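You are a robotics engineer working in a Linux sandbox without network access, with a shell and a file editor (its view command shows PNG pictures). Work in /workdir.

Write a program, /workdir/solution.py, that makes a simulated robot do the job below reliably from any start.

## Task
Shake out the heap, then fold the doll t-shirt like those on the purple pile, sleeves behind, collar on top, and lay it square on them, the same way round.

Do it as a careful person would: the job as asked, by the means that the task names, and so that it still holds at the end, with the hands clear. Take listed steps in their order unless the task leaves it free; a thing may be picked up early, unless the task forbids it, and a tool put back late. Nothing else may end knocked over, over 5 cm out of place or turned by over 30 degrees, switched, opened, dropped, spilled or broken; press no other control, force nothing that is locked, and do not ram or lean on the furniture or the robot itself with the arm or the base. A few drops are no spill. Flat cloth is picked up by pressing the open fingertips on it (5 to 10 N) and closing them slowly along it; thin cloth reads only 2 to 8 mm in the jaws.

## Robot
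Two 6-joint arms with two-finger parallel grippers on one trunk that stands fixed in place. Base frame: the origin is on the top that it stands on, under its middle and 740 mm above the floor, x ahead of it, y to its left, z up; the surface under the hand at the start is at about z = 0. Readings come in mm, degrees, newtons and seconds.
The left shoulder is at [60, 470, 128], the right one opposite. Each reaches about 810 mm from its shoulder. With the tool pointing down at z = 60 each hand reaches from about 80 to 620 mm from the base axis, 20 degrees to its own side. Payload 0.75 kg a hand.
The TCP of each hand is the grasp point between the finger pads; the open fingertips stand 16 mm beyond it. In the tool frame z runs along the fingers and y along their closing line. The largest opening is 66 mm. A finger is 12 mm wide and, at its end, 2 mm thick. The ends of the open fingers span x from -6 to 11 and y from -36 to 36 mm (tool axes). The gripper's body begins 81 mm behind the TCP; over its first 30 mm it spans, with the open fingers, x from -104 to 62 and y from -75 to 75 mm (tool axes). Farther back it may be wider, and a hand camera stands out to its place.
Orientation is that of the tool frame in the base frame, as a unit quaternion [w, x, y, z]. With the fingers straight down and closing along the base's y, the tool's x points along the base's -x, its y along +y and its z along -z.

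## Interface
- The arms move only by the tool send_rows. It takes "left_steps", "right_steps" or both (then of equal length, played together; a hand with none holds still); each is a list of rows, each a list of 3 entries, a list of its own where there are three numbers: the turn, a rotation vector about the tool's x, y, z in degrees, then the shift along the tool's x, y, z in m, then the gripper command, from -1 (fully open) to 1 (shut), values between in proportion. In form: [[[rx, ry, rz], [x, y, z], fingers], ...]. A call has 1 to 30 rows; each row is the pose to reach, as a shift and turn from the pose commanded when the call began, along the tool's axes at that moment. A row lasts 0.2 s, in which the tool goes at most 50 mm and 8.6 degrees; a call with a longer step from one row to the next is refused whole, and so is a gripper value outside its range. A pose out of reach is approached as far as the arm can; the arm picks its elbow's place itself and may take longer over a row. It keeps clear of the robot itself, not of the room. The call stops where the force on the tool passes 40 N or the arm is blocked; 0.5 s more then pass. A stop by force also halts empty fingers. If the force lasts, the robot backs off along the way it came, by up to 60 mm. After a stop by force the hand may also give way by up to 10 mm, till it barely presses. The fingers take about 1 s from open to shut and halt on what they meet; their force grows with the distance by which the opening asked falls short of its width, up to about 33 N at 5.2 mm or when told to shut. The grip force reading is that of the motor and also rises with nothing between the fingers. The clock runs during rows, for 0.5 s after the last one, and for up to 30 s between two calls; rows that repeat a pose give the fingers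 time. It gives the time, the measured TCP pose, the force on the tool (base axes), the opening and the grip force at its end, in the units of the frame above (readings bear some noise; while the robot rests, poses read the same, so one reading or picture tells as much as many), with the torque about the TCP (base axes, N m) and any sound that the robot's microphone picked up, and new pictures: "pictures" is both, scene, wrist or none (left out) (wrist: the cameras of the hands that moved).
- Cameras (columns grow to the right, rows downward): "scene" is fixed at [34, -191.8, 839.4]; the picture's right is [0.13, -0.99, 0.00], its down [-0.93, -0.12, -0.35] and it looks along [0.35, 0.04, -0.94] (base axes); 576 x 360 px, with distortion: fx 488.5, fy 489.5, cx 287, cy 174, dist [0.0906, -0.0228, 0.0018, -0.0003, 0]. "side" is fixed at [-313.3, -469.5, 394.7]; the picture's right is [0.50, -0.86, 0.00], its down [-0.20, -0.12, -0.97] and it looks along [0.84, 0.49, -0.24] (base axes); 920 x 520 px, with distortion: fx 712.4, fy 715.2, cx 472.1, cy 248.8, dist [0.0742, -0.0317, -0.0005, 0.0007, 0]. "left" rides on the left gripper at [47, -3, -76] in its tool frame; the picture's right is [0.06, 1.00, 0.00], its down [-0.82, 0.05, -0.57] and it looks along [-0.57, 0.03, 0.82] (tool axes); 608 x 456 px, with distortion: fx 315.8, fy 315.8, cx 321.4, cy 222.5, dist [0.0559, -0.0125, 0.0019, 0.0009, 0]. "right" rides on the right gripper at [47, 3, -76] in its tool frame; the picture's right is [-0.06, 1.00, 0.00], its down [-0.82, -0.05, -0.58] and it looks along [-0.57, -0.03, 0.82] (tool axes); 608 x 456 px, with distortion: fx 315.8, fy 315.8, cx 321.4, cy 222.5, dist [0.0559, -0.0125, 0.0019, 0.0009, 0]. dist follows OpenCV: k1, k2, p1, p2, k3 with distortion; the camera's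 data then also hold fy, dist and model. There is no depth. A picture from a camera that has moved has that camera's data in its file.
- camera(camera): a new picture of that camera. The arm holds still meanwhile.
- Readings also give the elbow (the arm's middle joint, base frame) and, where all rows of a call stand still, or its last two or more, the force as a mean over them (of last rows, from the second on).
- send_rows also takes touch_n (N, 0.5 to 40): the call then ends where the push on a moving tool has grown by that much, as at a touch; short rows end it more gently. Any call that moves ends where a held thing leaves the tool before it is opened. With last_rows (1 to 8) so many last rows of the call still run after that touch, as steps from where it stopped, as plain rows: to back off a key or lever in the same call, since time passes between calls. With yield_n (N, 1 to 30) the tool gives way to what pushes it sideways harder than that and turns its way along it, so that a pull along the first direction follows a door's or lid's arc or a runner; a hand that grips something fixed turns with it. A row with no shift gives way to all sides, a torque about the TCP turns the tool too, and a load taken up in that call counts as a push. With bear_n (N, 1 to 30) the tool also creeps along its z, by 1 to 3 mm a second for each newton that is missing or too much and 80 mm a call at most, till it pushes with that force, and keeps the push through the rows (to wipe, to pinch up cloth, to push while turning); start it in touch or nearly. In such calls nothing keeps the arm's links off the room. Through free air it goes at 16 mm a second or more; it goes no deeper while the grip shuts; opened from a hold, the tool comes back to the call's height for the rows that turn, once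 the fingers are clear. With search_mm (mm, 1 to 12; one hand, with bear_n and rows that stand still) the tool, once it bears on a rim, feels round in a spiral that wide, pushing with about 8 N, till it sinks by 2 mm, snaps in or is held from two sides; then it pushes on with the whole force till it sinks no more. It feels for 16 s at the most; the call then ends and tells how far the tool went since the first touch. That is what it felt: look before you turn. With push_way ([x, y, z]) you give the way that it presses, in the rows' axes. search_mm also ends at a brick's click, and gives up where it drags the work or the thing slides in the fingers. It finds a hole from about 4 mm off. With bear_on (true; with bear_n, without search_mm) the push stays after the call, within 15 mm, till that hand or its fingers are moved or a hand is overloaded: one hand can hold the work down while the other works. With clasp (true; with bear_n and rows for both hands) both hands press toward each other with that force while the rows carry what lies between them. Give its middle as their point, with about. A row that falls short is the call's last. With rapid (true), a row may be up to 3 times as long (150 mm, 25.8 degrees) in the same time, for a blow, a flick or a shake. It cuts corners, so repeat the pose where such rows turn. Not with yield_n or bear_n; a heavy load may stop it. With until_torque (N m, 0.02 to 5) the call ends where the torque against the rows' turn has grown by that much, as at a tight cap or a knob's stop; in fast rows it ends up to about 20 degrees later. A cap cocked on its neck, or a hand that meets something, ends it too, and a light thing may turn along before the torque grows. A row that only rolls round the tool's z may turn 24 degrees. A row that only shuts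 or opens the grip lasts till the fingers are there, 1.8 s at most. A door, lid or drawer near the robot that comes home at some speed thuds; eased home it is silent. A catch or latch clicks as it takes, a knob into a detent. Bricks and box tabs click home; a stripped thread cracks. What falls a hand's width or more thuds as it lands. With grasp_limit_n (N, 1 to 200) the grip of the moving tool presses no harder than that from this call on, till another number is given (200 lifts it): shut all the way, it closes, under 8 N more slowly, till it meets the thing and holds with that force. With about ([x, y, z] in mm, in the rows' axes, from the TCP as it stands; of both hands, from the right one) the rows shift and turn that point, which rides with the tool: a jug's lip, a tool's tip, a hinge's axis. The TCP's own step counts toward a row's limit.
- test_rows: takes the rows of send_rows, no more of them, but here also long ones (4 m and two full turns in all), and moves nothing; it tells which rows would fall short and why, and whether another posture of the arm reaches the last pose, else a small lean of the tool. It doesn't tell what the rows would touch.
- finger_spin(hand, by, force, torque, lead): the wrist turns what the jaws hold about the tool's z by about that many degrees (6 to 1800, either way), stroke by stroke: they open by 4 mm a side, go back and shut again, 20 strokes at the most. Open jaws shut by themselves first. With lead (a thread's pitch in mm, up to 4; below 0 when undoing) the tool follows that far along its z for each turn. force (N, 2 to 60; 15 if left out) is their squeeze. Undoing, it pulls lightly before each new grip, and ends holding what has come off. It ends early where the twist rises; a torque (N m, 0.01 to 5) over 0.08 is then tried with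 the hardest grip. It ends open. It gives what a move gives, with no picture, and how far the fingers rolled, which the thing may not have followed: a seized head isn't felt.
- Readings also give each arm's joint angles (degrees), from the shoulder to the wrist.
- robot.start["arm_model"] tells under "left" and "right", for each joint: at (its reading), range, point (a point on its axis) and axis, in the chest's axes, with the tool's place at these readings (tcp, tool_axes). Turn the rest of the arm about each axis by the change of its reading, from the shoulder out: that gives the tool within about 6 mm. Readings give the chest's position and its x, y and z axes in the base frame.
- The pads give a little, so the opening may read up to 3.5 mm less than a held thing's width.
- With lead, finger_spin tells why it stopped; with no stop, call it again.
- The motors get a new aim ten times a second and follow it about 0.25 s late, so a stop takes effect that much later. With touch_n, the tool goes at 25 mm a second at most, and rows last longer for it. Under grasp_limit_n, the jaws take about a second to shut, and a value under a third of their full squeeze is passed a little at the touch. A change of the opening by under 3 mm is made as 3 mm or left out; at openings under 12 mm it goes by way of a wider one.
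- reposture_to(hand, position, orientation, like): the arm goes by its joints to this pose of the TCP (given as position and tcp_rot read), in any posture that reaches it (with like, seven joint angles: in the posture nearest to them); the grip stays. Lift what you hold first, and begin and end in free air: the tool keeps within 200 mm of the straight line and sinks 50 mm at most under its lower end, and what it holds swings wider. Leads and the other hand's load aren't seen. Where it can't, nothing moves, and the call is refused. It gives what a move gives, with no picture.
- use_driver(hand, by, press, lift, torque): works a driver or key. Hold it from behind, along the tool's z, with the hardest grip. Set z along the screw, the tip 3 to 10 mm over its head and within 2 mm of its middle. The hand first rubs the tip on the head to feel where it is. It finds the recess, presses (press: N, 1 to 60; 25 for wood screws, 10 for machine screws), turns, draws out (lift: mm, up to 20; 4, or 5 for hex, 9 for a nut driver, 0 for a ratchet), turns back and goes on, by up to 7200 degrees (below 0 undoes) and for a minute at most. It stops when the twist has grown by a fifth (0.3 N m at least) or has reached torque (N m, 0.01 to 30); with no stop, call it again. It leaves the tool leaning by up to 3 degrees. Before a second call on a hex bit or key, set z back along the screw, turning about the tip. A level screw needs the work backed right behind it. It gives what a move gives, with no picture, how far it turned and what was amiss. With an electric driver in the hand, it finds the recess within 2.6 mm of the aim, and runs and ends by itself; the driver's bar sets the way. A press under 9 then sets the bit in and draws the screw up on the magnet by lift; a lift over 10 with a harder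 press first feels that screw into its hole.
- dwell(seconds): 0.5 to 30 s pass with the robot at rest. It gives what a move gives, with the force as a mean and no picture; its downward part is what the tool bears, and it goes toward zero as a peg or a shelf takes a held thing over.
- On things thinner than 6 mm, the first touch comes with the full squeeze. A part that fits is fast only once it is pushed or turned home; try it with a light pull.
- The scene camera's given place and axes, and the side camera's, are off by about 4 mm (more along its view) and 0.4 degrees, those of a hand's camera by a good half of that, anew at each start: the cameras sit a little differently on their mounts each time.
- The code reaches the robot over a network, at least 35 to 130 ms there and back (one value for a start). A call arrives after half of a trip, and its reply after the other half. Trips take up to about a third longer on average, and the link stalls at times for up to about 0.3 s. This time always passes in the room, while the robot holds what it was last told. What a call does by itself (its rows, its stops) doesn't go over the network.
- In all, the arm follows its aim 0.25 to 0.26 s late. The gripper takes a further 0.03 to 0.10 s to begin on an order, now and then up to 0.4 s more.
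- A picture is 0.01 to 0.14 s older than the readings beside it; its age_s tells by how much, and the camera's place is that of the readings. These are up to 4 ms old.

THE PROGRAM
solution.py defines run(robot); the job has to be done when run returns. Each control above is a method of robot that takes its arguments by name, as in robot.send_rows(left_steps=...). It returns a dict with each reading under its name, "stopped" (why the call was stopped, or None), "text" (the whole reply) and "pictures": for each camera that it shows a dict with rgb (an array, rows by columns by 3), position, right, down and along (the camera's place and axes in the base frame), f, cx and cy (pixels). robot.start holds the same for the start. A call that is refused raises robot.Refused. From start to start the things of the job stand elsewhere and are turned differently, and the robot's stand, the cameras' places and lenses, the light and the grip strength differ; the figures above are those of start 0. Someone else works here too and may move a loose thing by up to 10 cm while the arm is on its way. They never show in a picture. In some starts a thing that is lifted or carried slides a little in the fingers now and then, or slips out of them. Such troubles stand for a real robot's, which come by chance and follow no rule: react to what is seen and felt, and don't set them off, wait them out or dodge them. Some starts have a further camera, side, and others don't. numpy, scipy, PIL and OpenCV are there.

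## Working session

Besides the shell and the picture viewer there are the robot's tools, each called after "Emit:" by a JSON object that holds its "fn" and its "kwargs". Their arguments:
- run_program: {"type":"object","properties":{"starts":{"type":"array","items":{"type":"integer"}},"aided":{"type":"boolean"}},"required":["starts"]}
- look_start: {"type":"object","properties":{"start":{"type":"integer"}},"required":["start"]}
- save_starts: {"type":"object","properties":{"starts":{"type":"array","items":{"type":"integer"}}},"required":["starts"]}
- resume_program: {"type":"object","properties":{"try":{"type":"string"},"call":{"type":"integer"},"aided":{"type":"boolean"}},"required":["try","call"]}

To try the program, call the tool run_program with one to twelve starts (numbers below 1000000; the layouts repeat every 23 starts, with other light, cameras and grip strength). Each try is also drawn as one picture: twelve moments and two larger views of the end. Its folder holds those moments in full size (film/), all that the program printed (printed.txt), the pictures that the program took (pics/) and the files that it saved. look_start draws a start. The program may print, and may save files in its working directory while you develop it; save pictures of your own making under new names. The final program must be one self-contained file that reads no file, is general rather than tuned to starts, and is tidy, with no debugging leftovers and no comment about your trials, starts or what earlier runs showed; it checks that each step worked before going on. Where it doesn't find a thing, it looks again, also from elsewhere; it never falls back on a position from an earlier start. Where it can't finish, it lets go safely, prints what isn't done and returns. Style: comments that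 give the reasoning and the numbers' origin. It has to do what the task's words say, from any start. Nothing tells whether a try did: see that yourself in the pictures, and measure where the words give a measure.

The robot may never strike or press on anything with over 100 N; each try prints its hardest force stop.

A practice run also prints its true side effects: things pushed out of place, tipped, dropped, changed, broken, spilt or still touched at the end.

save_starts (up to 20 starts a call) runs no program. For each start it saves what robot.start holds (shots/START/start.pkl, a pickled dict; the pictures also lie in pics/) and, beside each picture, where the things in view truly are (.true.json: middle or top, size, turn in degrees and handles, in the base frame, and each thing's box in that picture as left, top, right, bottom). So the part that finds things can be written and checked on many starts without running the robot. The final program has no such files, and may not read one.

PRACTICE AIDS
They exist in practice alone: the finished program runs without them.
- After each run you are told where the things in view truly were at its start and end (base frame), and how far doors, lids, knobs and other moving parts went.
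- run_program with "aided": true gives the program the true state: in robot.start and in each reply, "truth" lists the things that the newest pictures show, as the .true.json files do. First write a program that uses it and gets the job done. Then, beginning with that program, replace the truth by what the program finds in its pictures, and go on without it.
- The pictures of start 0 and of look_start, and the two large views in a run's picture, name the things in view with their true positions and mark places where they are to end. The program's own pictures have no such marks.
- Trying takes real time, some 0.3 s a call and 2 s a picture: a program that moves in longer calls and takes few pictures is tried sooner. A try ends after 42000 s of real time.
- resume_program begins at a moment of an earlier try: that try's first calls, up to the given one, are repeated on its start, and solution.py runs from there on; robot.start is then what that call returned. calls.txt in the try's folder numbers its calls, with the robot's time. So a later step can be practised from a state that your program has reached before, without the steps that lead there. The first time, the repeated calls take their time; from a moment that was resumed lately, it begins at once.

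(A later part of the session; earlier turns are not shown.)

```bash
cd /workdir; sed -n 420,880p dev/main.py
```

```text
    if not len(i):
        return NIL, 0.0
    expected = np.clip(depth_map(view.purple, view.known) / 4.0, -1, 1) * view.known
    expected = np.pad(expected, cells).astype(np.float32)
    window = np.s_[i.min():i.max() + 1 + 2 * cells, j.min():j.max() + 1 + 2 * cells]
    seen = seen[i.min():i.max() + 1, j.min():j.max() + 1]
    overlap = cv2.matchTemplate(np.abs(expected[window]), np.abs(seen), cv2.TM_CCORR)
    score = cv2.matchTemplate(expected[window], seen, cv2.TM_CCORR) / np.maximum(overlap, 0.3 * len(i))
    shifts = -CELL * np.stack(np.meshgrid(*[np.arange(-cells, cells + 1)] * 2, indexing='ij'), -1)
    # Along a straight edge all shifts fit alike; the small price on length then picks the shortest.
    best = np.unravel_index(np.argmax(score - 0.09 * (shifts ** 2).sum(-1) / reach ** 2), score.shape)
    return shifts[best], float(score[best])


def overlook(arms, hand, spot):
    """A picture of the spot by the hand's camera, from 210 up and 24 degrees off the tool's axis, over the fingers."""
    out, distance = radial(hand, spot), np.linalg.norm(spot - SHOULDER[hand][:2])
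    stand = np.clip(distance - 100.0, 260.0, 560.0)
    lean = np.degrees(np.arctan2(distance - stand, 210.0)) - 24.0
    tip = at(SHOULDER[hand][:2] + stand * unit(out), 210.0)
    arms.move({hand: [Pose(tip, out, lean * unit(out), WIDEST)]}, step=48)
    return arms.picture(hand)


# ---------------------------------------------------------------- seeing: patterns fitted to the maps
def mirrored(side):
    return [(a, -b) for a, b in reversed(side)]


def edge_points(line):
    """Points and outward normals along a line that runs anticlockwise round the cloth."""
    points, normals = [], []
    for a, b in zip(np.array(line[:-1], float), np.array(line[1:], float)):
        length = np.linalg.norm(b - a)
        count = max(2, int(length / 10))
        points += [a + (b - a) * (k + 0.5) / count for k in range(count)]
        normals += [np.array([b[1] - a[1], a[0] - b[0]]) / length] * count
    return np.array(points), np.array(normals)


def fit_edges(parts, centre, reach, angles):
    """The frame in which lines best match the edges of their masks, and the mean misfit.

    parts holds (mask, known, line). The first line's middle is sought within reach of centre, coarsely, then finely.
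    Probes 4 mm to each side of a line should find the mask's edge at that distance. Under 5 is a good fit.
    """
    patterns = [edge_points(line) for _, _, line in parts]
    anchor = patterns[0][0].mean(0)
    probes = [(np.where(known, depth_map(mask, known), np.nan),
               np.vstack([points - 4 * normals, points + 4 * normals]) - anchor, np.repeat([4.0, -4.0], len(points)))
              for (mask, known, _), (points, normals) in zip(parts, patterns)]

    def misfit(spots, angle):  # a stray edge counts 15 at most and an unknown one 4, as a poor match
        turning = np.array([unit(angle), unit(angle + 90.0)])
        errors = np.hstack([np.abs(sample(depth, spots[:, None] + points @ turning) - wanted)
                            for depth, points, wanted in probes])
        return np.nan_to_num(np.minimum(errors, 15.0), nan=4.0).mean(1)

    def best_of(centre, reach, step, choices):
        spots = centre + np.stack(np.meshgrid(*[np.arange(-reach, reach + 0.1, step)] * 2), -1).reshape(-1, 2)
        table = np.array([misfit(spots, angle) for angle in choices])
        k, n = np.unravel_index(table.argmin(), table.shape)
        return table[k, n], spots[n], choices[k]

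    _, spot, angle = best_of(centre, reach, 7.0, angles)
    cost, spot, angle = best_of(spot, 9.0, 1.5, angle + np.arange(-6.0, 6.1, 1.0))
    return Frame(Frame(spot, angle).place(-anchor), angle), float(cost)


def fit_near(parts, guess, reach, swing):
    """As fit_edges, within reach and swing of the frame that is guessed."""
    centre = guess.place(edge_points(parts[0][2])[0].mean(0))
    return fit_edges(parts, centre, reach, guess.angle + np.arange(-swing, swing + 1.0, 6.0))


# The shirt's pattern, measured on it as it lies flat, from the middle between the collar's two points.
LENGTH, HALF_WIDTH = 338.0, 128.0
COLLAR_SIDE = [(-9.0, 18.0), (0.0, 41.0), (-20.0, 74.0)]
COLLAR = mirrored(COLLAR_SIDE) + COLLAR_SIDE
CHEST_SIDE = [(-104.0, 18.0), (-115.0, 38.0), (-140.0, 45.0), (-165.0, 36.0)]  # the upper part of the print
CHEST = mirrored(CHEST_SIDE) + CHEST_SIDE
# The side creases' distance from the middle at shoulder and hem, for the right side (-1) and the left (1). They lie
# within the pile's 81, as the springy folds unroll a little later on: the right one, which is made first, at the
# shoulder while the other is made, and the left one, which lies outermost, at the hem while the strip is halved.
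CREASES = {-1: (73.0, 72.0), 1: (76.0, 67.0)}
HALF_STRIP = 70.0  # half the width that this leaves at the hem
# A folded shirt of the pile and its print, measured from its middle. Each is 20 thick, and its face is rounded.
FOLDED_HALF = np.array([89.0, 81.5])  # half its length and width
FOLDED_SIDE = [(74.0, 15.0), (84.0, 38.0), (72.0, 52.0), (66.0, 72.0), (40.0, 80.0), (-66.0, 73.0), (-86.0, 59.0)]
PRINT_SIDE = [(-25.0, 28.0), (-45.0, 46.0), (-72.0, 46.0), (-86.0, 32.0)]
Look = namedtuple('Look', 'face rim mark')  # the height of the top face's rim, its outline and the print's
PILE = Look(33.0, *(mirrored(side) + side + mirrored(side)[:1] for side in (FOLDED_SIDE, PRINT_SIDE)))
STACK_FACE = 60.0  # with the new shirt on it

# Places for a hand to look at when something is not found. The right hand's three cover its reach between them.
OUTSKIRTS = [(250.0, 200.0), (450.0, 120.0), (620.0, -80.0), (600.0, -380.0), (330.0, -520.0)]
LOOKOUTS = [(260.0, -440.0), (440.0, -440.0), (300.0, -290.0)]

Sight = namedtuple('Sight', 'view mask')
Shirt = namedtuple('Shirt', 'frame length open_sides misfit')  # sides are 1 for left and -1 for right


def footprint(pile, margin):
    """The cells under the pile, taken as a square, and within the margin round it."""
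    return (np.abs(pile.local(GRID)) < 82.0 + margin).all(-1)


def around(mask):
    """The cells that a thing on the table may cover in a view at the pile's height, where it shifts by up to 12 mm."""
    return depth_map(mask) > -12.0


def see_shirt(arms, pile, spots=()):
    """The loose shirt: the largest purple thing beside the pile.

    The nearer hand looks wherever the scene camera misses one of the spots, or cuts the shirt off. If the shirt does
    not show at all, the hands search the outskirts of the area that they reach.
    """
    park(arms)
    height, hidden = 5.0, footprint(pile, 20.0)  # the edge of the spread shirt is about that high
    view = View(arms.picture('scene'), height, hidden=hidden)
    truths(arms, 'LOOK')
    found = purple_things(view)
    for spot in np.array([*spots, *(outline(found[0])[::20] if found else OUTSKIRTS)]):
        margin = sample(depth_map(view.inside), spot)
        if margin < 10.0:
            hand = 'left' if spot[1] > -60.0 else 'right'
            picture = overlook(arms, hand, spot)
            # The two views are joined by a band that both show, up to 200 wide.
            offset, _ = offset_between(view, View(picture, height, hidden=hidden), spot, 200.0 - margin, 32.0)
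            log(' fill', spot, offset, _)
            view.fill(View(picture, height, offset, hidden))
            park(arms)
    found = purple_things(view)
    if not found:
        raise Halt('the shirt is not to be seen')
    return Sight(view, found[0])


def see_lying(arms, pile, guess):
    """Find collar and hem of the shirt that lies near the guess, and which of its sleeves still stick out."""
    spots = guess.place([(0.0, 0.0), (-15.0, 65.0), (-15.0, -65.0), (-LENGTH, 100.0), (-LENGTH, -100.0)])
    sight = see_shirt(arms, pile, spots)
    for reach in (42.0, 140.0):  # the wider search is for a shirt that someone has moved
        collar, collar_misfit = fit_near([(sight.mask, sight.view.known, COLLAR)], guess, reach, 18.0)
        if collar_misfit < 4.5:
            break
    edge = Frame(collar.origin, guess.angle).local(outline(sight.mask))
    length = -edge[np.abs(edge[:, 1]) < 8.0, 0].min(initial=0.0)
    upper = edge[edge[:, 0] > -170.0, 1]  # the sleeves end 146 from the collar
    open_sides = [side for side in (-1, 1) if (side * upper).max(initial=0.0) > HALF_WIDTH]
    left, right = (side * (HALF_WIDTH if side in open_sides else HALF_STRIP) for side in (1, -1))
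    skirt = [(70.0, left), (0.0, left), (0.0, right), (70.0, right)]
    hem = Frame(collar.origin, guess.angle).moved(-length)
    hem, hem_misfit = fit_near([(sight.mask, sight.view.known, skirt)], hem, 56.0, 18.0)
    axis = collar.origin - hem.origin
    log('lying', collar.origin, collar.angle, collar_misfit, '|', hem.origin, hem.angle, hem_misfit, '|', heading(axis), np.linalg.norm(axis))
    frame = Frame(collar.origin, heading(axis))
    return sight, Shirt(frame, float(np.linalg.norm(axis)), open_sides, max(collar_misfit, hem_misfit))


def top_face(view, mask):
    """The mask without the side that the camera sees under the face, which takes up two thirds of the height."""
    side = (view.camera[:2] - GRID) * 0.67 * view.height / view.camera[2]
    return mask & sample(mask | ~view.known, GRID + side)


def fit_pile(view, look, guess):
    """Fits of the look round each print in the view, as (frame, misfit).

    A part of a square fits it four ways, so only the quarter turn round the guess is tried, if there is one.
    """
    angles = guess.angle + np.arange(-48.0, 49.0, 6.0) if guess else np.arange(0.0, 360.0, 6.0)
    for mark in prints(view.orange):
        near = view.cloth & (np.linalg.norm(GRID - GRID[mark].mean(0), axis=-1) < 190.0)  # the far corners are at 160
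        if (view.purple & near).sum() > mark.sum():
            known = view.wood | near
            yield fit_edges([(top_face(view, near), known, look.rim), (mark, known, look.mark)],
                            GRID[near].mean(0), 63.0, angles)


def pile_views(arms, height, guess, hidden):
    """One view after another: the scene camera's, then the right hand's of the guess and of the lookouts."""
    park(arms, aloft=True)
    yield View(arms.picture('scene'), height, hidden=hidden)
    for spot in ([guess.origin] if guess else []) + LOOKOUTS:
        yield View(overlook(arms, 'right', np.array(spot)), height, hidden=hidden)


def see_pile(arms, look, guess=None, hidden=NOTHING):
    """The pile's frame, from the first view that shows two thirds of it and fits its look."""
    for view in pile_views(arms, look.face, guess, hidden):
        pile, misfit = min(fit_pile(view, look, guess), key=lambda fit: fit[1], default=(None, np.inf))
        log('PILE', *(() if pile is None else (pile.origin, pile.angle, misfit, view.known[footprint(pile, 0.0)].mean())))
        truths(arms, ' rel', pile)
        if misfit < 7.0 and view.known[footprint(pile, 0.0)].mean() > 0.65:
            return pile
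    raise Halt('the pile is not to be seen')


def fold_end(view, pile):
    """How far ahead of the pile's middle the cloth begins: normally at the folds' end, far behind it."""
    cloth = pile.local(GRID[top_face(view, cleaned(view.cloth, 300.0))])
    return cloth[np.abs(cloth[:, 1]) < 65.0, 0].min(initial=0.0)


def see_top(arms, pile):
    """The pile with the new shirt on it: its frame, the look by which it is followed from now on, and the top collar.

    The collar is None where it does not show as it should.
    """
    for view in pile_views(arms, STACK_FACE, pile, ~footprint(pile, 90.0)):
        things, marks = purple_things(view), prints(view.orange)
        if things and marks:
            break
    else:
        raise Halt('the folded shirt is not to be seen')
    if sample(view.inside, pile.place([-100.0, 0.0])):  # the round folds show 95 behind the middle
        pile = pile.moved(np.clip(fold_end(view, pile) + 95.0, -60.0, 15.0))
    lines = []
    for mask in (top_face(view, things[0]), marks[0]):
        corners = cv2.approxPolyDP(pile.local(outline(mask)).astype(np.float32), 3.0, True)[:, 0]
        corners = corners[::1 if cv2.contourArea(corners, oriented=True) > 0 else -1]
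        lines.append(np.vstack([corners, corners[:1]]))
    # The print tells the top collar from the pile's, whose points may show up to 10 mm beyond it.
    for beyond in (0.0, 10.0):
        parts = [(things[0], view.known, COLLAR), (marks[0], view.known, np.array(CHEST) - [beyond, 0.0])]
        collar, misfit = fit_near(parts, pile.moved(90.0), 42.0, 18.0)
        if misfit < 4.0:
            break
    log('TOP', pile.miss(collar), misfit, lines[0].min(0), lines[0].max(0), 'in', pile.origin, pile.angle)
    truths(arms, 'LAID')
    snap(arms)
    return pile, Look(STACK_FACE, *lines), collar if misfit < 5.0 else None


# ---------------------------------------------------------------- pinching, carrying and letting go
Grasp = namedtuple('Grasp', 'pose spot cost')
# The jaws read 0 when empty, 1.4 on a fold of one ply, and 3 to 8 on one of front and back, with or without a flap.
EMPTY, TWO_PLIES, NOT_SHUT = 0.5, 2.2, 16.0


def grasp_options(hand, mask, spot, closings, facing, width, tilts=range(-35, 51, 5)):
    """Pinches near the spot, best first: along one of the closing directions, with the camera within 90 degrees of
    facing, and with the fingers' whole way on the cloth, even if they land 5 mm off. Costs are in mm from the spot."""
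    depth = depth_map(mask)
    centres = spot + np.stack(np.meshgrid(*[np.arange(-40.0, 41.0, 2.0)] * 2), -1).reshape(-1, 2)
    options = []
    for closing in closings:
        line = np.linspace(-width / 2, width / 2, 12)[:, None] * unit(closing)
        cost = np.linalg.norm(centres - spot, axis=1)
        for side in (-11.0, 0.0, 11.0):  # half a finger's width and those 5 mm
            under = sample(depth, centres[:, None] + line + side * unit(closing + 90.0))
            cost += 2.0 * np.maximum(0.0, (under <= 0).mean(1) * width - 4.0)
            if len(closings) > 1:  # where there is a choice, stay along the edge, off the heap's other layers
                cost += 0.15 * under.max(1)
        centre = centres[cost.argmin()]
        twist = wrap(facing + (closing - facing) % 180.0 - 90.0 - radial(hand, centre))
        yaw = radial(hand, centre) + twist
        for tilt in tilts:  # tilted about the closing line, so that both fingertips touch
            pose = Pose(at(centre, 0.0), yaw, tilt * unit(yaw), width)
            excess = strain(hand, pose.raised(3.0))  # 30 is eased by a lean of 8 degrees, which a pinch just bears
            within_stops = abs(twist) < 148 and abs(wrist_angles(hand, pose)[1]) < 155  # of the wrist's roll
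            if within_stops and room(hand, pose) > 10 and excess < 30:
                awkward = 0.03 * abs(twist) + 0.004 * (tilt - 5.0) ** 2 + excess
                options.append(Grasp(pose, spot, cost.min() + awkward))
    return sorted(options, key=lambda grasp: grasp.cost)


def choose(options, gap=40.0):
    """The best pair of grasps that leaves this gap between the arms."""
    pairs = sorted(((a, b) for a in options['left'] for b in options['right']), key=lambda p: p[0].cost + p[1].cost)
    for left, right in pairs[:3000]:
        if clearance(left.pose, right.pose) > gap:
            return {'left': left, 'right': right}
    raise Halt('the two hands cannot both reach the shirt')


def set_down(arms, aims):
    """Bring the open fingertips straight down onto the cloth at their aims, and let the press build up.

    They may be 10 mm lower than they read, so the lag is taken up well above, before they can push the cloth along.
    """
    arms.move(arms.allowing({hand: [aim.raised(28.0)] for hand, aim in aims.items()}))
    arms.move({hand: [aim.shifted(np.clip(arms.lag(hand), -12, 12), 10.0)] for hand, aim in aims.items()})
    for hand in aims:  # one at a time, as a call has one way to press for both
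        arms.press({hand: [arms.pose[hand]] * 9}, PRESS)


def step_over(arms, aims):
    """Open the fingers while they still press, which spreads out what they gathered, and set them down at new aims."""
    opened = {hand: arms.pose[hand].but(width=aim.width) for hand, aim in aims.items()}
    back = {hand: -0.45 * aim.lean for hand, aim in aims.items()}  # leaning hands rise away from each other
    # An arm that sags by 30 mm has to rise this far, or its fingers drag the cloth along.
    arms.move({hand: [opened[hand], opened[hand].shifted(back[hand], 52.0), aim.shifted(back[hand], 45.0)]
               for hand, aim in aims.items()})
    set_down(arms, aims)


def touch(arms, sight, grasps, height=0.0):
    """Set both hands down for their grasps, aiming by their own cameras. Returns the aims."""
    log(' grasp', [(hand, g.pose.tip[:2], round(g.pose.yaw), g.pose.lean) for hand, g in grasps.items()])
    arms.move({hand: [grasp.pose.raised(95.0), grasp.pose.raised(35.0 + height)] for hand, grasp in grasps.items()})
    aims = {}
    for hand, (pose, _, _) in grasps.items():
        if pose.lean @ unit(pose.yaw) < 27.0:  # tilted more, the camera looks too flat, and the last offset serves
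            close_up = View(arms.picture(hand), sight.view.height)
            offset, match = offset_between(sight.view, close_up, pose.tip, 60.0, 24.0)
            log(' offset', hand, offset, match * 100)
            if match < 0.6:  # that is, the views differ in over a fifth of their cells
                raise Halt('the shirt is no longer where it was seen')
            arms.offset[hand] = offset
        # Under the press the soft arm slides outward and along its lean.
        aims[hand] = pose.shifted(arms.offset[hand] - 2.0 * unit(radial(hand, pose.tip)) - 0.1 * pose.lean, height)
    set_down(arms, aims)
    return aims


def gather(arms, aims, nudges):
    """Pinch, and again, wider and nudged, where a hand holds too little.

    Returns where on the map the held cloth lay, with the height that the hand read there. That is taken before the
    pinch, as a hand that slides while it closes takes the cloth along.
    """
    grips = {}
    for enough, last in ((TWO_PLIES, False), (TWO_PLIES, False), (EMPTY, True)):
        grips.update({hand: arms.measured(hand).tip - at(arms.offset[hand], 0.0) for hand in aims})
        arms.pinch(aims)
        rep(arms, 'pinch', aims)
        aims = {hand: aim.shifted(nudges[hand]).but(width=aim.width + 6.0)
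                for hand, aim in aims.items() if not enough <= arms.width(hand) < NOT_SHUT}
        if not aims:
            return grips
        if not last:
            step_over(arms, aims)
    raise Halt('the fingers closed empty')


def take(arms, sight, options):
    """Pinch front and back of the shirt with both hands. A second try goes toward the edge, where the two join."""
    grasps, nudges = choose(options), {}
    for hand, (pose, spot, _) in grasps.items():
        closing = unit(pose.yaw + 90.0)
        nudges[hand] = np.clip((spot - pose.tip[:2]) @ closing, -5.0, 5.0) * closing
    return gather(arms, touch(arms, sight, grasps), nudges)


def carry(arms, ways, **options):
    """Move, and check that the hands still hold the cloth."""
    arms.move(ways, **options)
    if min(arms.width(hand) for hand in ways) < EMPTY:
        raise Halt('the shirt slipped from the fingers')


def together(*stations):
    """The hands' ways through stations that each hold a pose for both."""
    return {hand: [station[hand] for station in stations] for hand in HANDS}


def let_go(arms, aways):
    """Open just enough to free the fold, and leave by the given way, so that the fingers do not lift it again."""
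    opened = {hand: arms.pose[hand].but(width=28.0) for hand in aways}
    arms.move({hand: [opened[hand], opened[hand].shifted(5.0 * away, 2.0), opened[hand].shifted(17.0 * away, 45.0)]
               for hand, away in aways.items()}, step=16)


def slip_off(arms, back):
    """Leave a fold that the leaning fingers lie under: open about the lower finger and draw out sideways."""
    ways = {}
    for hand, pose in arms.pose.items():
        upper = pose.axes[:, 1] * np.sign(pose.axes[2, 1])
        opened = pose.but(tip=pose.tip + 12.0 * abs(upper[2]) * upper, width=30.0)
        ways[hand] = [opened, opened.shifted(24.0 * back, 14.0), opened.shifted(26.0 * back, 50.0)]
    arms.move(ways, step=12)


def release(arms):
    """After a failed step: lower whatever is still held to the pile's height, let go and draw the hands clear."""
    holding = {hand: pose for hand, pose in arms.pose.items() if pose.width == 0 and arms.width(hand) >= EMPTY}
    if holding:
        lowered = {hand: [pose.but(tip=at(pose.tip, min(pose.tip[2], STACK_FACE)))] for hand, pose in holding.items()}
        arms.attempt(lowered, step=30)
    arms.attempt({hand: [pose.but(width=max(pose.width, 30.0))] for hand, pose in arms.pose.items()}, rest=2)
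    with suppress(Halt):
        park(arms)


def press_and_slide(arms, rows, force=5.0):
    """Slide cloth under the open fingertips. The poses lie a row apart, 10 mm over the touch."""
    arms.move({hand: [poses[0].raised(75.0), poses[0]] for hand, poses in rows.items()})
    # Four rows on the spot let the press build up, and one at the end lets the arm catch up.
    rows = {hand: [eased(hand, pose) for pose in poses[:1] * 4 + poses + poses[-1:]] for hand, poses in rows.items()}
    if not arms.press(rows, force):
        raise Halt('a hand was stopped on the cloth')
    rep(arms, 'slid', rows)


# ---------------------------------------------------------------- shaking out and smoothing
# Where the shirt is spread: lying across in front of the robot, so that the left hand has both shoulders in reach and
# the right hand both corners of the hem.
SPREAD = Frame((345.0, 98.0), 75.0)
SPAN = 172.0  # half the distance between the pinches on the cuffs that leaves the shirt just taut


def abreast(centre, z, half, turn=0.0, leans=(24.0, 24.0)):
    """Both hands shut, facing each other on a line that is turned so far from the base's y."""
    out = unit(90.0 + turn)
    return {hand: Pose(at(np.array(centre) + side * half * out, z), turn - side * 90.0, -side * inward * out, 0.0)
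            for hand, side, inward in zip(HANDS, (1, -1), leans)}


def shake_out(arms, sight, again):
    """Take the shirt by its cuffs; lift, shake and lay it down. The sleeves are the heap's two farthest ends, and once
    it has been laid down by them, they are what reaches farthest to its sides."""
    edge = outline(sight.mask)
    chords = edge[:, None] - edge
    spans = np.abs(chords @ SPREAD.left) if again else np.linalg.norm(chords, axis=-1)
    ends = sorted(edge[list(np.unravel_index(spans.argmax(), spans.shape))], key=lambda p: -p[1])
    # The fingers close along the cuffs, roughly across the line between the ends; along it they catch the body too.
    closings = heading(ends[0] - ends[1]) + np.arange(90.0, 151.0, 10.0)
    take(arms, sight, {hand: grasp_options(hand, sight.mask, end, closings, radial(hand, end), 42.0)
                       for hand, end in zip(HANDS, ends)})
    # One hand rises first, which draws its sleeve out of the heap without winding the body round the other.
    # At a height of 380 the shirt hangs free.
    rises = {'right': (70.0, [(360, 250, 125), (330, 380, 125), (320, 380, SPAN)]),
             'left': (22.0, [(330, 25, 70), (330, 115, 75), (320, 380, SPAN)])}
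    carry(arms, {hand: [arms.pose[hand].raised(first)] + [abreast((x, -45), z, half)[hand] for x, z, half in then]
                 for hand, (first, then) in rises.items()})
    # Two quick strokes of 100 mm shake it. Rapid rows cut corners, so each turning point is given twice.
    high = {hand: eased(hand, pose.raised(40.0)) for hand, pose in arms.pose.items()}
    strokes = (-100.0, -100.0, 0.0, 0.0) * 2 + (-40.0,)
    carry(arms, together(high))
    carry(arms, {hand: [pose.raised(z) for z in strokes] for hand, pose in high.items()}, step=140, rapid=True, rest=2)
    rep(arms, 'shaken')
    # The hem touches down first and trails. The hands overshoot and come back, so that the yoke, which hangs over the
    # line between the cuffs, lands flat; the slack that this leaves is a pleat across the chest.
    way = [abreast((310, -70), 340, SPAN, part * SPREAD.angle, (12.0, 12.0)) for part in (0.33, 0.67)]
    way += [abreast(SPREAD.place([ahead, 0]), z, half, SPREAD.angle, (-4.0, 0.0))
            for ahead, z, half in ((-205, 300, SPAN), (-197, 230, SPAN), (8, 100, SPAN), (-95, 12, SPAN + 4))]
    carry(arms, together(*way))
    rep(arms, 'laid')
    let_go(arms, {'left': SPREAD.left, 'right': -SPREAD.left})


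def smooth(arms, shirt):
    """One hand holds the collar down while the other wipes the hem away by the missing length and 24 mm for slip.

    Both press some 30 mm within the cloth, and their bodies lean apart, out of each other's way.
    """
    frame = shirt.frame
    holder = Pose(at(frame.place([-28.0, 0.0]), 10.0), frame.angle - 180.0, -31.0 * frame.ahead, 62.0)
    wiper = Pose(at(frame.place([32.0 - shirt.length, 0.0]), 10.0), frame.angle, 31.0 * frame.ahead, 62.0)
    wipe = [wiper.shifted(-pull * frame.ahead) for pull in np.arange(0.0, LENGTH - shirt.length + 30.0, 12.0)]
    press_and_slide(arms, {'left': [holder] * len(wipe), 'right': wipe})


# ---------------------------------------------------------------- folding the sides behind
def tuck(arms, sight, shirt):
    """Fold an open side under, by two pinches on the crease, closed across it.

    The pinches rise inward to the top, where side and sleeve hang free, then sink outward, so that this flap trails
```

```bash
cd /workdir; sed -n 880,1346p dev/main.py
```

```text
    The pinches rise inward to the top, where side and sleeve hang free, then sink outward, so that this flap trails
    and comes to lie underneath. They end just beyond where they began, which draws the body flat.
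    """
    frame, side = shirt.frame, shirt.open_sides[0]
    out = side * frame.left
    # The sleeves reach 128 beyond the creases. The second lift stays that low, so that the first fold stays down.
    top = 140.0 if len(shirt.open_sides) == 2 else 125.0
    # The pinches lie some 20 mm within the shoulder seam and the hem.
    spots = frame.place(np.column_stack([(-42.0, 18.0 - shirt.length), side * np.array(CREASES[side])]))
    grips = take(arms, sight, {hand: grasp_options(hand, sight.mask, spot, [frame.angle + 90.0], facing, 40.0)
                               for hand, spot, facing in zip(HANDS, spots, (frame.angle - 180.0, frame.angle))})
    log(' from', frame.local(grips['left'][:2]), frame.local(grips['right'][:2]))
    held = dict(arms.pose)
    # The hands draw 10 mm apart to keep the crease taut, and by what the shirt lacks of its length.
    taut = {hand: grips[hand][:2] + arms.offset[hand] + apart * frame.ahead
            for hand, apart in zip(HANDS, (5.0, -5.0 - max(0.0, LENGTH - shirt.length)))}

    def way(*stations):  # each tells how far out, how high, and how far the hands have rolled over with the fold
        return {hand: [pose.but(tip=at(taut[hand] + outward * out, z), lean=pose.lean - roll * out)
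                       for outward, z, roll in stations] for hand, pose in held.items()}

    carry(arms, way((-30, 40, 0), (-0.9 * top, 0.85 * top, 10), (-top - 10, top, 25)), step=25)
    carry(arms, way((-0.8 * top, 0.85 * top, 30), (-40, 58, 40), (-8, 26, 45), (8, 17, 45)), step=20)
    rep(arms, 'tucked')
    slip_off(arms, out)


# Where the strip lies for the last fold: along the robot's front, with room for the pile behind its hem, and with both
# hands in reach of its waist all the way over the pile.
RUNWAY = Frame((656.0, 12.0), 27.0)


def turn_strip(arms, shirt):
    """Slide the strip to the runway with a hand on each end; lifted, its folds would open."""
    frames = {part: shirt.frame.toward(RUNWAY, part) for part in np.linspace(0.0, 1.0, 22)}

    def way(ahead, apart, z, turn):
        return [Pose(at(frame.place([ahead + part * apart, 0.0]), z), frame.angle + turn, NIL, 30.0)
                for part, frame in frames.items()]

    # The hands press 60 mm from the ends, where the flaps lie under them, and draw 14 mm apart to keep it straight.
    press_and_slide(arms, {'left': way(-62.0, 7.0, 18.0, -90.0), 'right': way(-280.0, -7.0, 12.0, 90.0)})


def make_strip(arms, pile):
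    """Look at the shirt and do what it needs next, till it lies on the runway with both sides folded behind."""
    guess, shakes, trouble = None, 0, 'it does not stay as it is laid'
    for _ in range(14):  # six rounds if all goes well
        try:
            if guess is None:
                if shakes == 3:
                    break
                shake_out(arms, see_shirt(arms, pile), shakes > 0)
                guess, shakes = SPREAD, shakes + 1
            sight, shirt = see_lying(arms, pile, guess)
            guess = shirt.frame
            if shirt.misfit > 7.0:
                guess, trouble = None, 'it does not lie flat'
            elif len(shirt.open_sides) == 2 and shirt.length < LENGTH - 16.0:  # more than ripples take up
                smooth(arms, shirt)
            elif not prints(sight.view.orange & sight.mask):
                guess, trouble = None, 'it does not lie face up'
            elif shirt.open_sides:
                tuck(arms, sight, shirt)
            elif (np.abs(RUNWAY.miss(shirt.frame)) > (25.0, 25.0, 6.0)).any():
                turn_strip(arms, shirt)
                guess = RUNWAY
            else:
                return sight, shirt
        except Halt as why:
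            log('TROUBLE', why)
            trouble = why
            release(arms)
    raise Halt(trouble)


# ---------------------------------------------------------------- pushing the pile
# The open fingers push on one of the pile's sides: the fold, the right, the collar or the left. It then moves square
# to that side and follows wide bends. Places are complex numbers here, and angles radians.
PUSH_WAYS = np.exp(1j * np.radians([0.0, 85.0, 180.0, -85.0]))  # the sides taper by 5 degrees toward the fold
PUSH_EDGES = np.array([82.0, 78.0, 87.0, 78.0])  # from the middle to where the fingers touch
PILE_RIM = np.array([a + 1j * b for a in (-80.0, 0.0, 80.0) for b in (-80.0, 0.0, 80.0)])
PUSH_PRICES = np.array([140.0, 120.0, 200.0, 120.0])  # in mm of way; the fingers can miss the collar's points
# In a bend the push has to act (radius of gyration)^2 / (bend's radius) off the middle: 42 mm at this radius. The
# fingers stand 35 mm to each side of the hand, which then goes 20 mm off the middle.
TIGHTEST, OFF_CENTRE = 190.0, 20.0
PUSH_HEIGHT = 7.0  # under the middle of the lowest shirt


def swept(spot, angle, shift, turn):
    """Where a steady motion, with its shift in the pile's own axes, takes the pile."""
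    return spot + shift * np.sinc(turn / (2 * np.pi)) * np.exp(1j * (angle + turn / 2)), angle + turn


def pushed(pile, shift, turn):
    spot, angle = swept(complex(*pile.origin), np.radians(pile.angle), shift, turn)
    return Frame((spot.real, spot.imag), np.degrees(angle))


def side_of(shift):
    return np.round(np.angle(shift) / (np.pi / 2)).astype(int) % 4


def push_price(shift, turn):
    """In mm of way. Bends count extra, and so does sideways drift, which the pile does not follow."""
    own = shift / PUSH_WAYS[side_of(shift)]
    bend = TIGHTEST * turn / np.maximum(own.real, 1.0)
    price = PUSH_PRICES[side_of(shift)] + own.real + 60.0 * bend ** 2 + 1.5 * own.imag ** 2
    return np.where(np.abs(bend) < 1.01, price, np.inf)


def hindrance(free, spot, angle, shift, turn):
    """A further price where pile or fingers come near something, or the hand has to work close to the wall."""
    def space(points):
        return sample(free, np.stack([points.real, points.imag], -1))

    parts = np.linspace(0.0, 1.0, 7)[:, None]
    spots, angles = swept(spot, angle, parts * shift, parts * turn)
    rim = space(spots + np.exp(1j * angles) * PILE_RIM[:, None, None]).min(0)
    side = side_of(shift)
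    way = np.exp(1j * angles[0]) * PUSH_WAYS[side]
    fingers = spots[0] - way * (PUSH_EDGES[side] + 35.0 + np.array([[-40j], [40j]]))  # where they come down
    squeezes = (np.minimum(rim[[0, -1]].min(0), 18.0) - rim.min(0),  # the pile on its way
                8.0 - rim[-1],  # and at its end
                12.0 - space(fingers).min(0),
                200.0 - np.abs(fingers.mean(0) - complex(*SHOULDER['right'][:2])))  # the hand by its own arm
    by_wall = np.maximum(0.0, SIDE_WALL + 100.0 - fingers.imag.mean(0))
    return 30.0 * np.maximum(squeezes, 0.0).sum(0) + 0.05 * by_wall ** 2


def plan_push(free, pile, goal, slack):
    """The first push (shift, turn) of the cheapest series of up to three that ends well within slack of the goal."""
    choices = np.meshgrid(range(4), np.geomspace(25.0, 320.0, 16), np.linspace(-1.0, 1.0, 9))
    side, length, bend = (a.ravel() for a in choices)
    shift, turn = PUSH_WAYS[side] * length, bend * length / TIGHTEST
    start, end = ((complex(*frame.origin), np.radians(frame.angle)) for frame in (pile, goal))
    # The first push is one of these or none, the last one of these or a small miss, and the middle one joins the two.
    misses = np.array([a.ravel() for a in np.meshgrid(*[np.linspace(-0.5, 0.5, 5)] * 3)])
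    firsts = np.append(push_price(shift, turn) + hindrance(free, *start, shift, turn), 0.0)
    squares = (misses ** 2).sum(0)
    lasts = np.append(push_price(shift, turn) + hindrance(free, *swept(*end, -shift, -turn), shift, turn),
                      np.where(squares < 0.4, 300.0 * squares, np.inf))
    misses *= np.array(slack)[:, None]
    a, alpha = swept(*start, np.append(shift, 0.0), np.append(turn, 0.0))
    b, beta = swept(*end, np.append(-shift, misses[0] + 1j * misses[1]), np.append(-turn, np.radians(misses[2])))
    middle_turn = beta - alpha[:, None]
    middle = (b - a[:, None]) / swept(0.0, alpha[:, None], 1.0, middle_turn)[0]
    prices = firsts[:, None] + push_price(middle, middle_turn) + lasts
    i, j = np.unravel_index(np.argsort(prices, axis=None)[:6000], prices.shape)  # worth checking for room
    prices = prices[i, j] + hindrance(free, a[i], alpha[i], middle[i, j], middle_turn[i, j])
    i, j = i[prices.argmin()], j[prices.argmin()]
    log('  plan', prices.min(), [(int(side_of(s)), int(abs(s)), int(np.degrees(t))) for s, t in ([(shift[i], turn[i])] if i < len(shift) else []) + [(middle[i, j], middle_turn[i, j])] + ([(shift[j], turn[j])] if j < len(shift) else [])])
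    return (shift[i], turn[i]) if i < len(shift) else (middle[i, j], middle_turn[i, j])


def pusher(pile, side, bend, gap, flip):
    """The right hand at a side of the pile, touching it or this gap away.

    Tilted by 10 degrees, the fingers' faces stand upright, so that they meet all its shirts and wedge under none. By
    the wall the hand has to lean over the pile instead, and then stands farther off.
    """
    angle = pile.angle + np.degrees(np.angle(PUSH_WAYS[side]))
    way = Frame(pile.origin, angle)
    for tilt in np.arange(10.0, -31.0, -2.5):
        stand_off = gap and max(gap + 0.5 * min(tilt, 0.0), 24.0 - 0.3 * tilt)
        back = PUSH_EDGES[side] + stand_off + (11.0 if flip % 360 else 6.0)  # the fingertips' faces, as specified
        pose = Pose(at(way.place([-back, -OFF_CENTRE * bend]), PUSH_HEIGHT), angle + flip, tilt * way.ahead, WIDEST)
        if room('right', pose) > 4 and strain('right', pose) == 0:
            break
    return pose


def push(arms, pile, shift, turn, look):
    """One push on a pile of this look. False where the hand has no room, came down on the pile or was stopped."""
    top = look.face + 18.0  # just over its highest bulge
    side, bend = int(side_of(shift)), np.clip(TIGHTEST * turn / abs(shift), -1.0, 1.0)
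    parts = np.linspace(0.0, 1.0, int(max(abs(shift) / 20.0, abs(np.degrees(turn)) / 4.0)) + 2)
    frames = [pushed(pile, part * shift, part * turn) for part in parts]

    def way(flip):  # the pile's place is seen within 20 mm, and its shirts lie up to 15 apart
        return [pusher(frames[0], side, bend, 38.0, flip)] + [pusher(each, side, bend, 0.0, flip) for each in frames]

    def awkwardness(flip):  # the hand may face the pile or away from it
        poses = way(flip)
        twist = max(abs(pose.yaw - radial('right', pose.tip)) for pose in poses)
        upright = sum(10.0 - pose.lean @ unit(pose.yaw - flip) for pose in (poses[0], poses[-1]))
        return 0.1 * twist + 5.0 * max(0.0, twist - 145.0) + 3.0 * max(0.0, -room('right', poses[0])) + upright

    flip = min((0.0, 180.0, -180.0), key=awkwardness)
    first, *poses = way(flip)
    if room('right', first.raised(top)) < -5.0:  # the hand's model is that much on the safe side
        return False
    if not arms.attempt({'right': [first.raised(top + 45.0), first.raised(top)]}):
        return False
    done = arms.attempt({'right': [first.raised(arms.lag('right')[2] + 2.0)]}, step=20)
    done = done and arms.measured('right').tip[2] < 20.0  # beside the lowest shirt
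    log(' down', arms.measured('right').tip - first.tip)
    # The arm sinks by some 5 mm once it moves sideways, and sags and trails differently along the way. Its friction
    # changes sides as the joints reverse, so only a part of each new lag is taken up.
    trim = at(NIL, arms.lag('right')[2] + 7.0)
    for leg in np.array_split(np.arange(len(poses)), len(poses) // 4 + 1):
        done = done and arms.attempt({'right': [poses[k].but(tip=poses[k].tip + trim) for k in leg]}, step=25)
        trim += [0.4, 0.4, 0.7] * (arms.lag('right') - trim)
        trim[2] = max(trim[2], 0.0)  # a hand that stays higher than it is told rests on something
        log('  e', arms.measured('right').tip - poses[leg[-1]].tip, np.linalg.norm(arms.reading['right_contact_force']))
    log('   tilt', first.lean @ unit(first.yaw - flip), 'flip', flip)
    last = arms.pose['right']
    clear = last.shifted(-np.clip(room('right', last), 8.0, 18.0) * unit(last.yaw - flip))
    return arms.attempt({'right': [clear, clear.raised(top + 30.0)]}, step=30) and done


def bring(arms, pile, look, goal, slack, taken=NOTHING):
    """Push the pile, round the cells that are taken, till it is seen within slack (ahead, left, angle) of the goal."""
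    x, y = GRID[..., 0], GRID[..., 1]
    free = depth_map(~(taken | (y < SIDE_WALL) | (x > BACK_WALL) | (np.hypot(x, y) < MAST_FOOT)
                       | (np.linalg.norm(GRID - SHOULDER['right'][:2], axis=-1) < BASE_PLATE)))
    offset, twist = arms.offset['right'], 0.0  # from the pile as it is seen to the pile as the hand meets it
    for patience in (1.0, 1.0, 1.0, 1.0, 1.2, 1.4, 1.6, 1.8, 2.0):  # a small miss can take three pushes to mend
        if np.linalg.norm(goal.miss(pile) / slack) < patience:
            log('BROUGHT', patience, goal.miss(pile), arms.reading['time'])
            return pile
        shift, turn = plan_push(free, pile, goal, slack)
        done = push(arms, Frame(pile.origin + offset, pile.angle + twist), shift, turn, look)
        aim = pushed(pile, shift, turn)
        pile = see_pile(arms, look, aim if done else pile.toward(aim, 0.5), around(taken))
        log('  off', aim.miss(pile), 'with', offset, twist)
        if done:  # what this push fell short by is allowed for in the next
            way = unit(aim.angle + np.degrees(np.angle(shift)))
            offset = offset + np.clip(0.7 * (aim.origin - pile.origin) @ way, -8.0, 8.0) * way
            twist += np.clip(0.6 * wrap(aim.angle - pile.angle), -4.0, 4.0)
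    raise Halt('the pile could not be pushed into place')


# ---------------------------------------------------------------- the last fold, onto the pile
WAIST = -182.0  # the last crease: a folded shirt's length from the collar, and the fold's round
FOLD_END = -75.0  # where the pinches end on the pile; the fold bulges 15 beyond them


def waist_marks(view, frame, side):
    """From a place on the waist, how far ahead the print begins and how far left a side's edge is; NaN if unseen."""
    near = (np.abs(frame.local(GRID)) < 125.0).all(-1)
    mark, cloth = (frame.local(GRID[cleaned(mask & near, 150.0)]) for mask in (view.orange, view.cloth))
    band = side * cloth[np.abs(cloth[:, 0]) < 12.0, 1]
    return np.array([mark[:, 0].min() if len(mark) else np.nan, side * band.max() if len(band) else np.nan])


def take_waist(arms, sight, shirt):
    """Pinch body and flap near both ends of the last crease. Returns the waist's frame and the places held in it."""
    rough, sides = shirt.frame.moved(WAIST), dict(zip(HANDS, (1, -1)))
    print_ends, edges = zip(*(waist_marks(sight.view, rough, side) for side in sides.values()))
    # The print is a nearer and surer mark than the collar. It ends 8 short of the crease.
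    waist = rough.moved(np.clip(print_ends[0] - 8.0, -30.0, 30.0), np.mean(edges))
    half = max(np.ptp(edges) / 2, 68.0)  # less would crowd the hands
    # Near the edges the crease stays straight, but much nearer the flaps slip out. The hands are so close together
    # that they lean apart. They then touch with their fingers' corners, and gather the cloth 3 mm off their middles.
    insets, tilts = {'left': 28.0, 'right': 22.0}, {'left': range(30, 46, 5), 'right': range(-35, -19, 5)}
    spots = {hand: waist.place(sides[hand] * np.array([3.3, half - insets[hand]])) for hand in HANDS}
    grasps = choose({hand: grasp_options(hand, sight.mask, spot, [waist.angle], waist.angle - 90.0, 52.0, tilts[hand])
                     for hand, spot in spots.items()}, 28.0)
    aims = touch(arms, sight, grasps, 8.0)
    # A crease that is 10 mm askew turns the hem half by 10 degrees, and a leaning hand is off by up to 20 mm. While
    # its fingertips press, the cloth is known to be level with them, and its camera tells within 3 mm where they are.
    unsure = dict(aims)
    for tries_left in (3, 2, 1, 0):
        for hand in list(unsure):
            picture, tip, side = arms.picture(hand), arms.measured(hand).tip, sides[hand]
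            from_tip = waist_marks(View(picture, tip[2]), Frame(tip[:2], waist.angle), side)
            place = waist_marks(sight.view, waist, side) - from_tip
            miss = waist.local(spots[hand]) - place
            log(' gauge', hand, 'at', place, 'offset', waist.local(tip[:2]) - place, 'was', Frame(NIL, waist.angle).local(arms.offset[hand]), tip[2])
            if not np.linalg.norm(miss) < 45.0:
                raise Halt('the shirt is no longer where it was seen')
            arms.offset[hand] = tip[:2] - waist.place(place)
            if tries_left and (np.abs(miss) > (2.5, 5.0)).any():  # the joints' play adds to each correction
                aims[hand] = unsure[hand] = aims[hand].shifted(0.85 * (spots[hand] - waist.place(place)))
            else:
                del unsure[hand]
        if unsure:
            step_over(arms, unsure)
    grips = gather(arms, aims, {hand: -5.0 * side * waist.left for hand, side in sides.items()})
    log(' band', -np.ptp(edges) / 2, np.ptp(edges) / 2, 'grips', waist.local(grips['left'][:2]), waist.local(grips['right'][:2]), 'mid', np.mean(edges), 'z', grips['left'][2], grips['right'][2], 'closed', [waist.local(arms.measured(hand).tip[:2] - arms.offset[hand]) for hand in HANDS])
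    # 5 mm outward each takes up the ripples and makes the crease taut. On four plies a hand should read 6 high.
    return waist, {hand: at(waist.local(grip[:2]) + [0.0, 5.0 * sides[hand]], grip[2] - 6.0)
                   for hand, grip in grips.items()}


def halve_onto(arms, waist, grips, pile):
    """Lift the strip at the waist and draw it over the pile: the hem half trails underneath, the collar half on top."""
    held = dict(arms.pose)

    def station(part, z, most=0.0, swing=0.0, farther=0.0):
        # The hands come into line with the pile by half way, so that the cloth has time to follow. They roll back by
        # at most so much, as the mast allows, to lay the pinched ridge down.
        ahead, left, angle = pile.miss(waist)
        astray = max(0.0, 1.0 - 2.0 * part)
        middle = pile.place([ahead + part * (FOLD_END - ahead) + farther, astray * left])
        now = Frame(middle, pile.angle + astray * angle + swing)
        turn = Frame(NIL, now.angle - waist.angle)
        poses = {}
        for hand, pose in held.items():
            tip = at(now.place(grips[hand][:2]) + arms.offset[hand], z + grips[hand][2])
            rolled = [eased(hand, Pose(tip, pose.yaw + turn.angle, turn.place(pose.lean) + roll * now.ahead, 0.0))
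                      for roll in np.arange(most, -25.0, -4.0)]
            fitting = (option for option in rolled if room(hand, option) > 16 and strain(hand, option) == 0)
            poses[hand] = next(fitting, rolled[-1])
        return poses

    def go(*stations):
        carry(arms, arms.allowing(together(*stations)), step=22)
        log('  at', [(arms.measured(hand).tip - stations[-1][hand].tip, arms.width(hand)) for hand in HANDS])

    # The hands stay low till the hem half has turned over, as its side folds would spring open if it hung free. Then
    # they rise, so that the hem is drawn up over the pile's edge rather than against it. Each leg takes up the lag.
    carry(arms, together(station(0.04, 48.0)), step=22)
    go(station(0.22, 81.0))
    go(station(0.45, 90.0))
    snap(arms)
    go(station(0.62, 100.0))
    go(station(0.78, 106.0))
    snap(arms)
    go(station(0.87, 94.0, 4.0), station(0.94, 70.0, 8.0))
    # The trailing cloth may have taken the pile's top shirt along; its fold, 86 behind the middle, then shows.
    picture, aside = arms.picture('scene'), ~footprint(pile, 90.0)
    slid = np.clip(fold_end(View(picture, PILE.face, hidden=aside), pile) + 86.0, -35.0, 0.0)
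    log('MID', slid)
    truths(arms, ' rel', pile)
    # The collar shows too. Over the last 20 mm the hands turn the crease so as to bring it most of the way to the
    # middle, but by no more than 8 degrees, which keeps the fold's corners within 10 mm of the pile's.
    view = View(picture, PILE.face + 12.0, hidden=aside)
    collar, misfit = fit_near([(view.cloth, view.known, COLLAR)], pile.moved(105.0), 35.0, 12.0)
    swing = np.clip(0.8 * np.degrees(pile.miss(collar)[1] / WAIST), -8.0, 8.0) if misfit < 5.0 else 0.0
    log('STEER', pile.miss(collar), misfit, swing)
    truths(arms, 'HELD')
    go(station(1.0, 56.0, 8.0, swing, slid))
    log(' force', np.array(arms.reading['left_contact_force']), np.array(arms.reading['left_joint angles']))
    rep(arms, 'dragged')
    log(' roll', [round(p.lean @ pile.ahead) for p in arms.pose.values()], 'ends', [pile.local(arms.measured(hand).tip[:2] - arms.offset[hand]) for hand in HANDS])
    snap(arms)
    let_go(arms, {hand: -0.7 * pile.ahead for hand in HANDS})


def lay_on(arms, sight, shirt, pile):
    """Halve the strip onto the pile. As long as nothing has been lifted, a pinch that fails is tried again."""
    for _ in range(3):
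        try:
            waist, grips = take_waist(arms, sight, shirt)
        except Halt as why:
            log('TROUBLE', why)
            trouble = why
            release(arms)
            sight, shirt = see_lying(arms, pile, shirt.frame)
        else:
            return halve_onto(arms, waist, grips, pile)
    raise trouble


# ---------------------------------------------------------------- squaring the pile
COLLAR_END = 85.0  # where a folded shirt's collar belongs, from its middle
SHOULDERS, YOKE = -28.0, -52.0  # from the collar to the packet's corners, and to just under the neckline


def top_left(pile, collar):
    """How far left of the pile's middle the new shirt lies at its shoulders."""
    return pile.local(collar.place([SHOULDERS, 0.0]))[1]


def best_left(pile, look, collar):
    """Where it lies best: in the middle, unless a side fold has unrolled.

    Whether that is the right one at the shoulder or the left one at the hem, the collar half belongs farther left by
    half as much, up to 10 mm. Only what stands out 5 mm beyond the pile's side can be told from the pile.
    """
    across = look.rim[look.rim[:, 0] > -10.0, 1]
    beyond = {side: (side * across).max() - FOLDED_HALF[1] for side in (1, -1)}
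    unrolled = [out - side * top_left(pile, collar) for side, out in beyond.items() if out > 5.0]
    return np.clip(max(unrolled, default=0.0) / 2, 0.0, 10.0)


def swing_top(arms, pile, off):
    """Swing the collar half about the fold, by the yoke. Under 4 N its sleeves follow, and the pile stays."""
    pivot = pile.place([FOLD_END, 0.0])
    spot = np.array([COLLAR_END + YOKE - FOLD_END, off - 12.0 * np.sign(off)])  # on the leading side, to pull it
    # Arm and cloth trail by 8 mm. More than 12 degrees would put the fold out of square by more than is gained.
    swing = np.clip(-np.degrees((off + 8.0 * np.sign(off)) / (COLLAR_END + SHOULDERS - FOLD_END)), -12.0, 12.0)
    frames = [Frame(pivot, pile.angle + part * swing) for part in (0, 0, 0, 0, 0.25, 0.5, 0.75, 1, 1)]
    way = [Pose(at(frame.place(spot) + arms.offset['right'], STACK_FACE + 2.0), frame.angle, NIL, 60.0)
           for frame in frames]
    press_and_slide(arms, {'right': way}, 4.0)


def centre_top(arms, pile):
    """Swing the new shirt till its shoulders lie over the pile's. Returns what see_top does."""
    pile, look, collar = see_top(arms, pile)
    off = top_left(pile, collar) - best_left(pile, look, collar) if collar else 0.0
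    log('OVER', off)
    if abs(off) < 7.0:  # about as well as it can be seen and swung
        return pile, look, collar
    swing_top(arms, pile, off)
    return see_top(arms, pile)


def line_up_folds(arms, pile, look, before):
    """The upper shirts may have slid back on the lowest one, whose fold they then hide. A push on the folds to 15 mm
    beyond where the pile lay before meets all three. Returns the pile's new place."""
    shift = max(pile.miss(before)[0], 0.0) + 15.0
    log('SLID', shift - 15.0)
    push(arms, Frame(pile.origin + arms.offset['right'], pile.angle), complex(shift), 0.0, look)
    return see_pile(arms, look, pile)


def flaws(pile, look, collar):
    """What is seen to be amiss with the laid shirt, by the 25 mm that the task allows."""
    if collar is None:
        return ['the collar is not seen to lie flat on top']
    ahead, left, _ = pile.miss(collar)
    checks = {'the collar is off the middle': abs(left) > 25.0,
              "the collar is not at the pile's edge": abs(ahead - COLLAR_END) > 25.0,
              'the shirt overhangs the pile': (np.abs(look.rim) > FOLDED_HALF + 25.0).any()}
    return [flaw for flaw, found in checks.items() if found]


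def clear_of_arm(place):
    """This place of the pile or, if the new shirt might touch the right arm's base there, one a little farther out."""
    out = place.origin - SHOULDER['right'][:2]
    lack = BASE_PLATE + 108.0 - np.linalg.norm(out)  # the fold lies 95 from the middle, and a push may end 13 off
    return Frame(place.origin + max(0.0, lack) * unit(heading(out)), place.angle)


# ---------------------------------------------------------------- the job
def stack(arms, sight, shirt, home):
    """Fetch the pile and halve the strip onto it. Returns the pile's place and look, and what is amiss."""
    # The pile's collar end comes to lie 25 behind the hem. The hands make up for the slack as they draw the strip.
    stage = shirt.frame.moved(-shirt.length - 25.0 - FOLDED_HALF[0])
    fetched = bring(arms, home, PILE, stage, (22.0, 16.0, 8.0), sight.mask)
    lay_on(arms, sight, shirt, fetched)
    pile, look, collar = centre_top(arms, fetched)
    return line_up_folds(arms, pile, look, fetched), look, flaws(pile, look, collar)


def run(robot):
    arms, amiss = Arms(robot), []
    undone = 'the shirt is not folded'
    try:
        pile = see_pile(arms, PILE)
        sight, shirt = make_strip(arms, pile)
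        snap(arms)
        home = see_pile(arms, PILE, pile, around(sight.mask))
        undone = 'the pile is not back in its place'
        try:
            pile, look, amiss = stack(arms, sight, shirt, home)
            taken = NOTHING
        except Halt as why:  # the pile goes back all the same
            log('HALT', why)
            amiss, look, taken = [f'the shirt is not laid square on the pile, as {why}'], PILE, sight.mask
            release(arms)
            pile = see_pile(arms, look, hidden=around(taken))
        # This slack leaves all its shirts well within the 50 mm and 30 degrees that they may end off.
        bring(arms, pile, look, clear_of_arm(home), (18.0, 20.0, 10.0), taken)
        park(arms, aloft=True)
        snap(arms, 'scene')
        truths(arms, 'END')
        snap(arms)
    except (Halt, robot.Refused) as why:
        amiss.append(f'{undone}, as {why}')
        log('HALT', why)
        release(arms)
    print('Not done: ' + '; '.join(amiss) if amiss else 'The shirt lies folded on the pile.')
```

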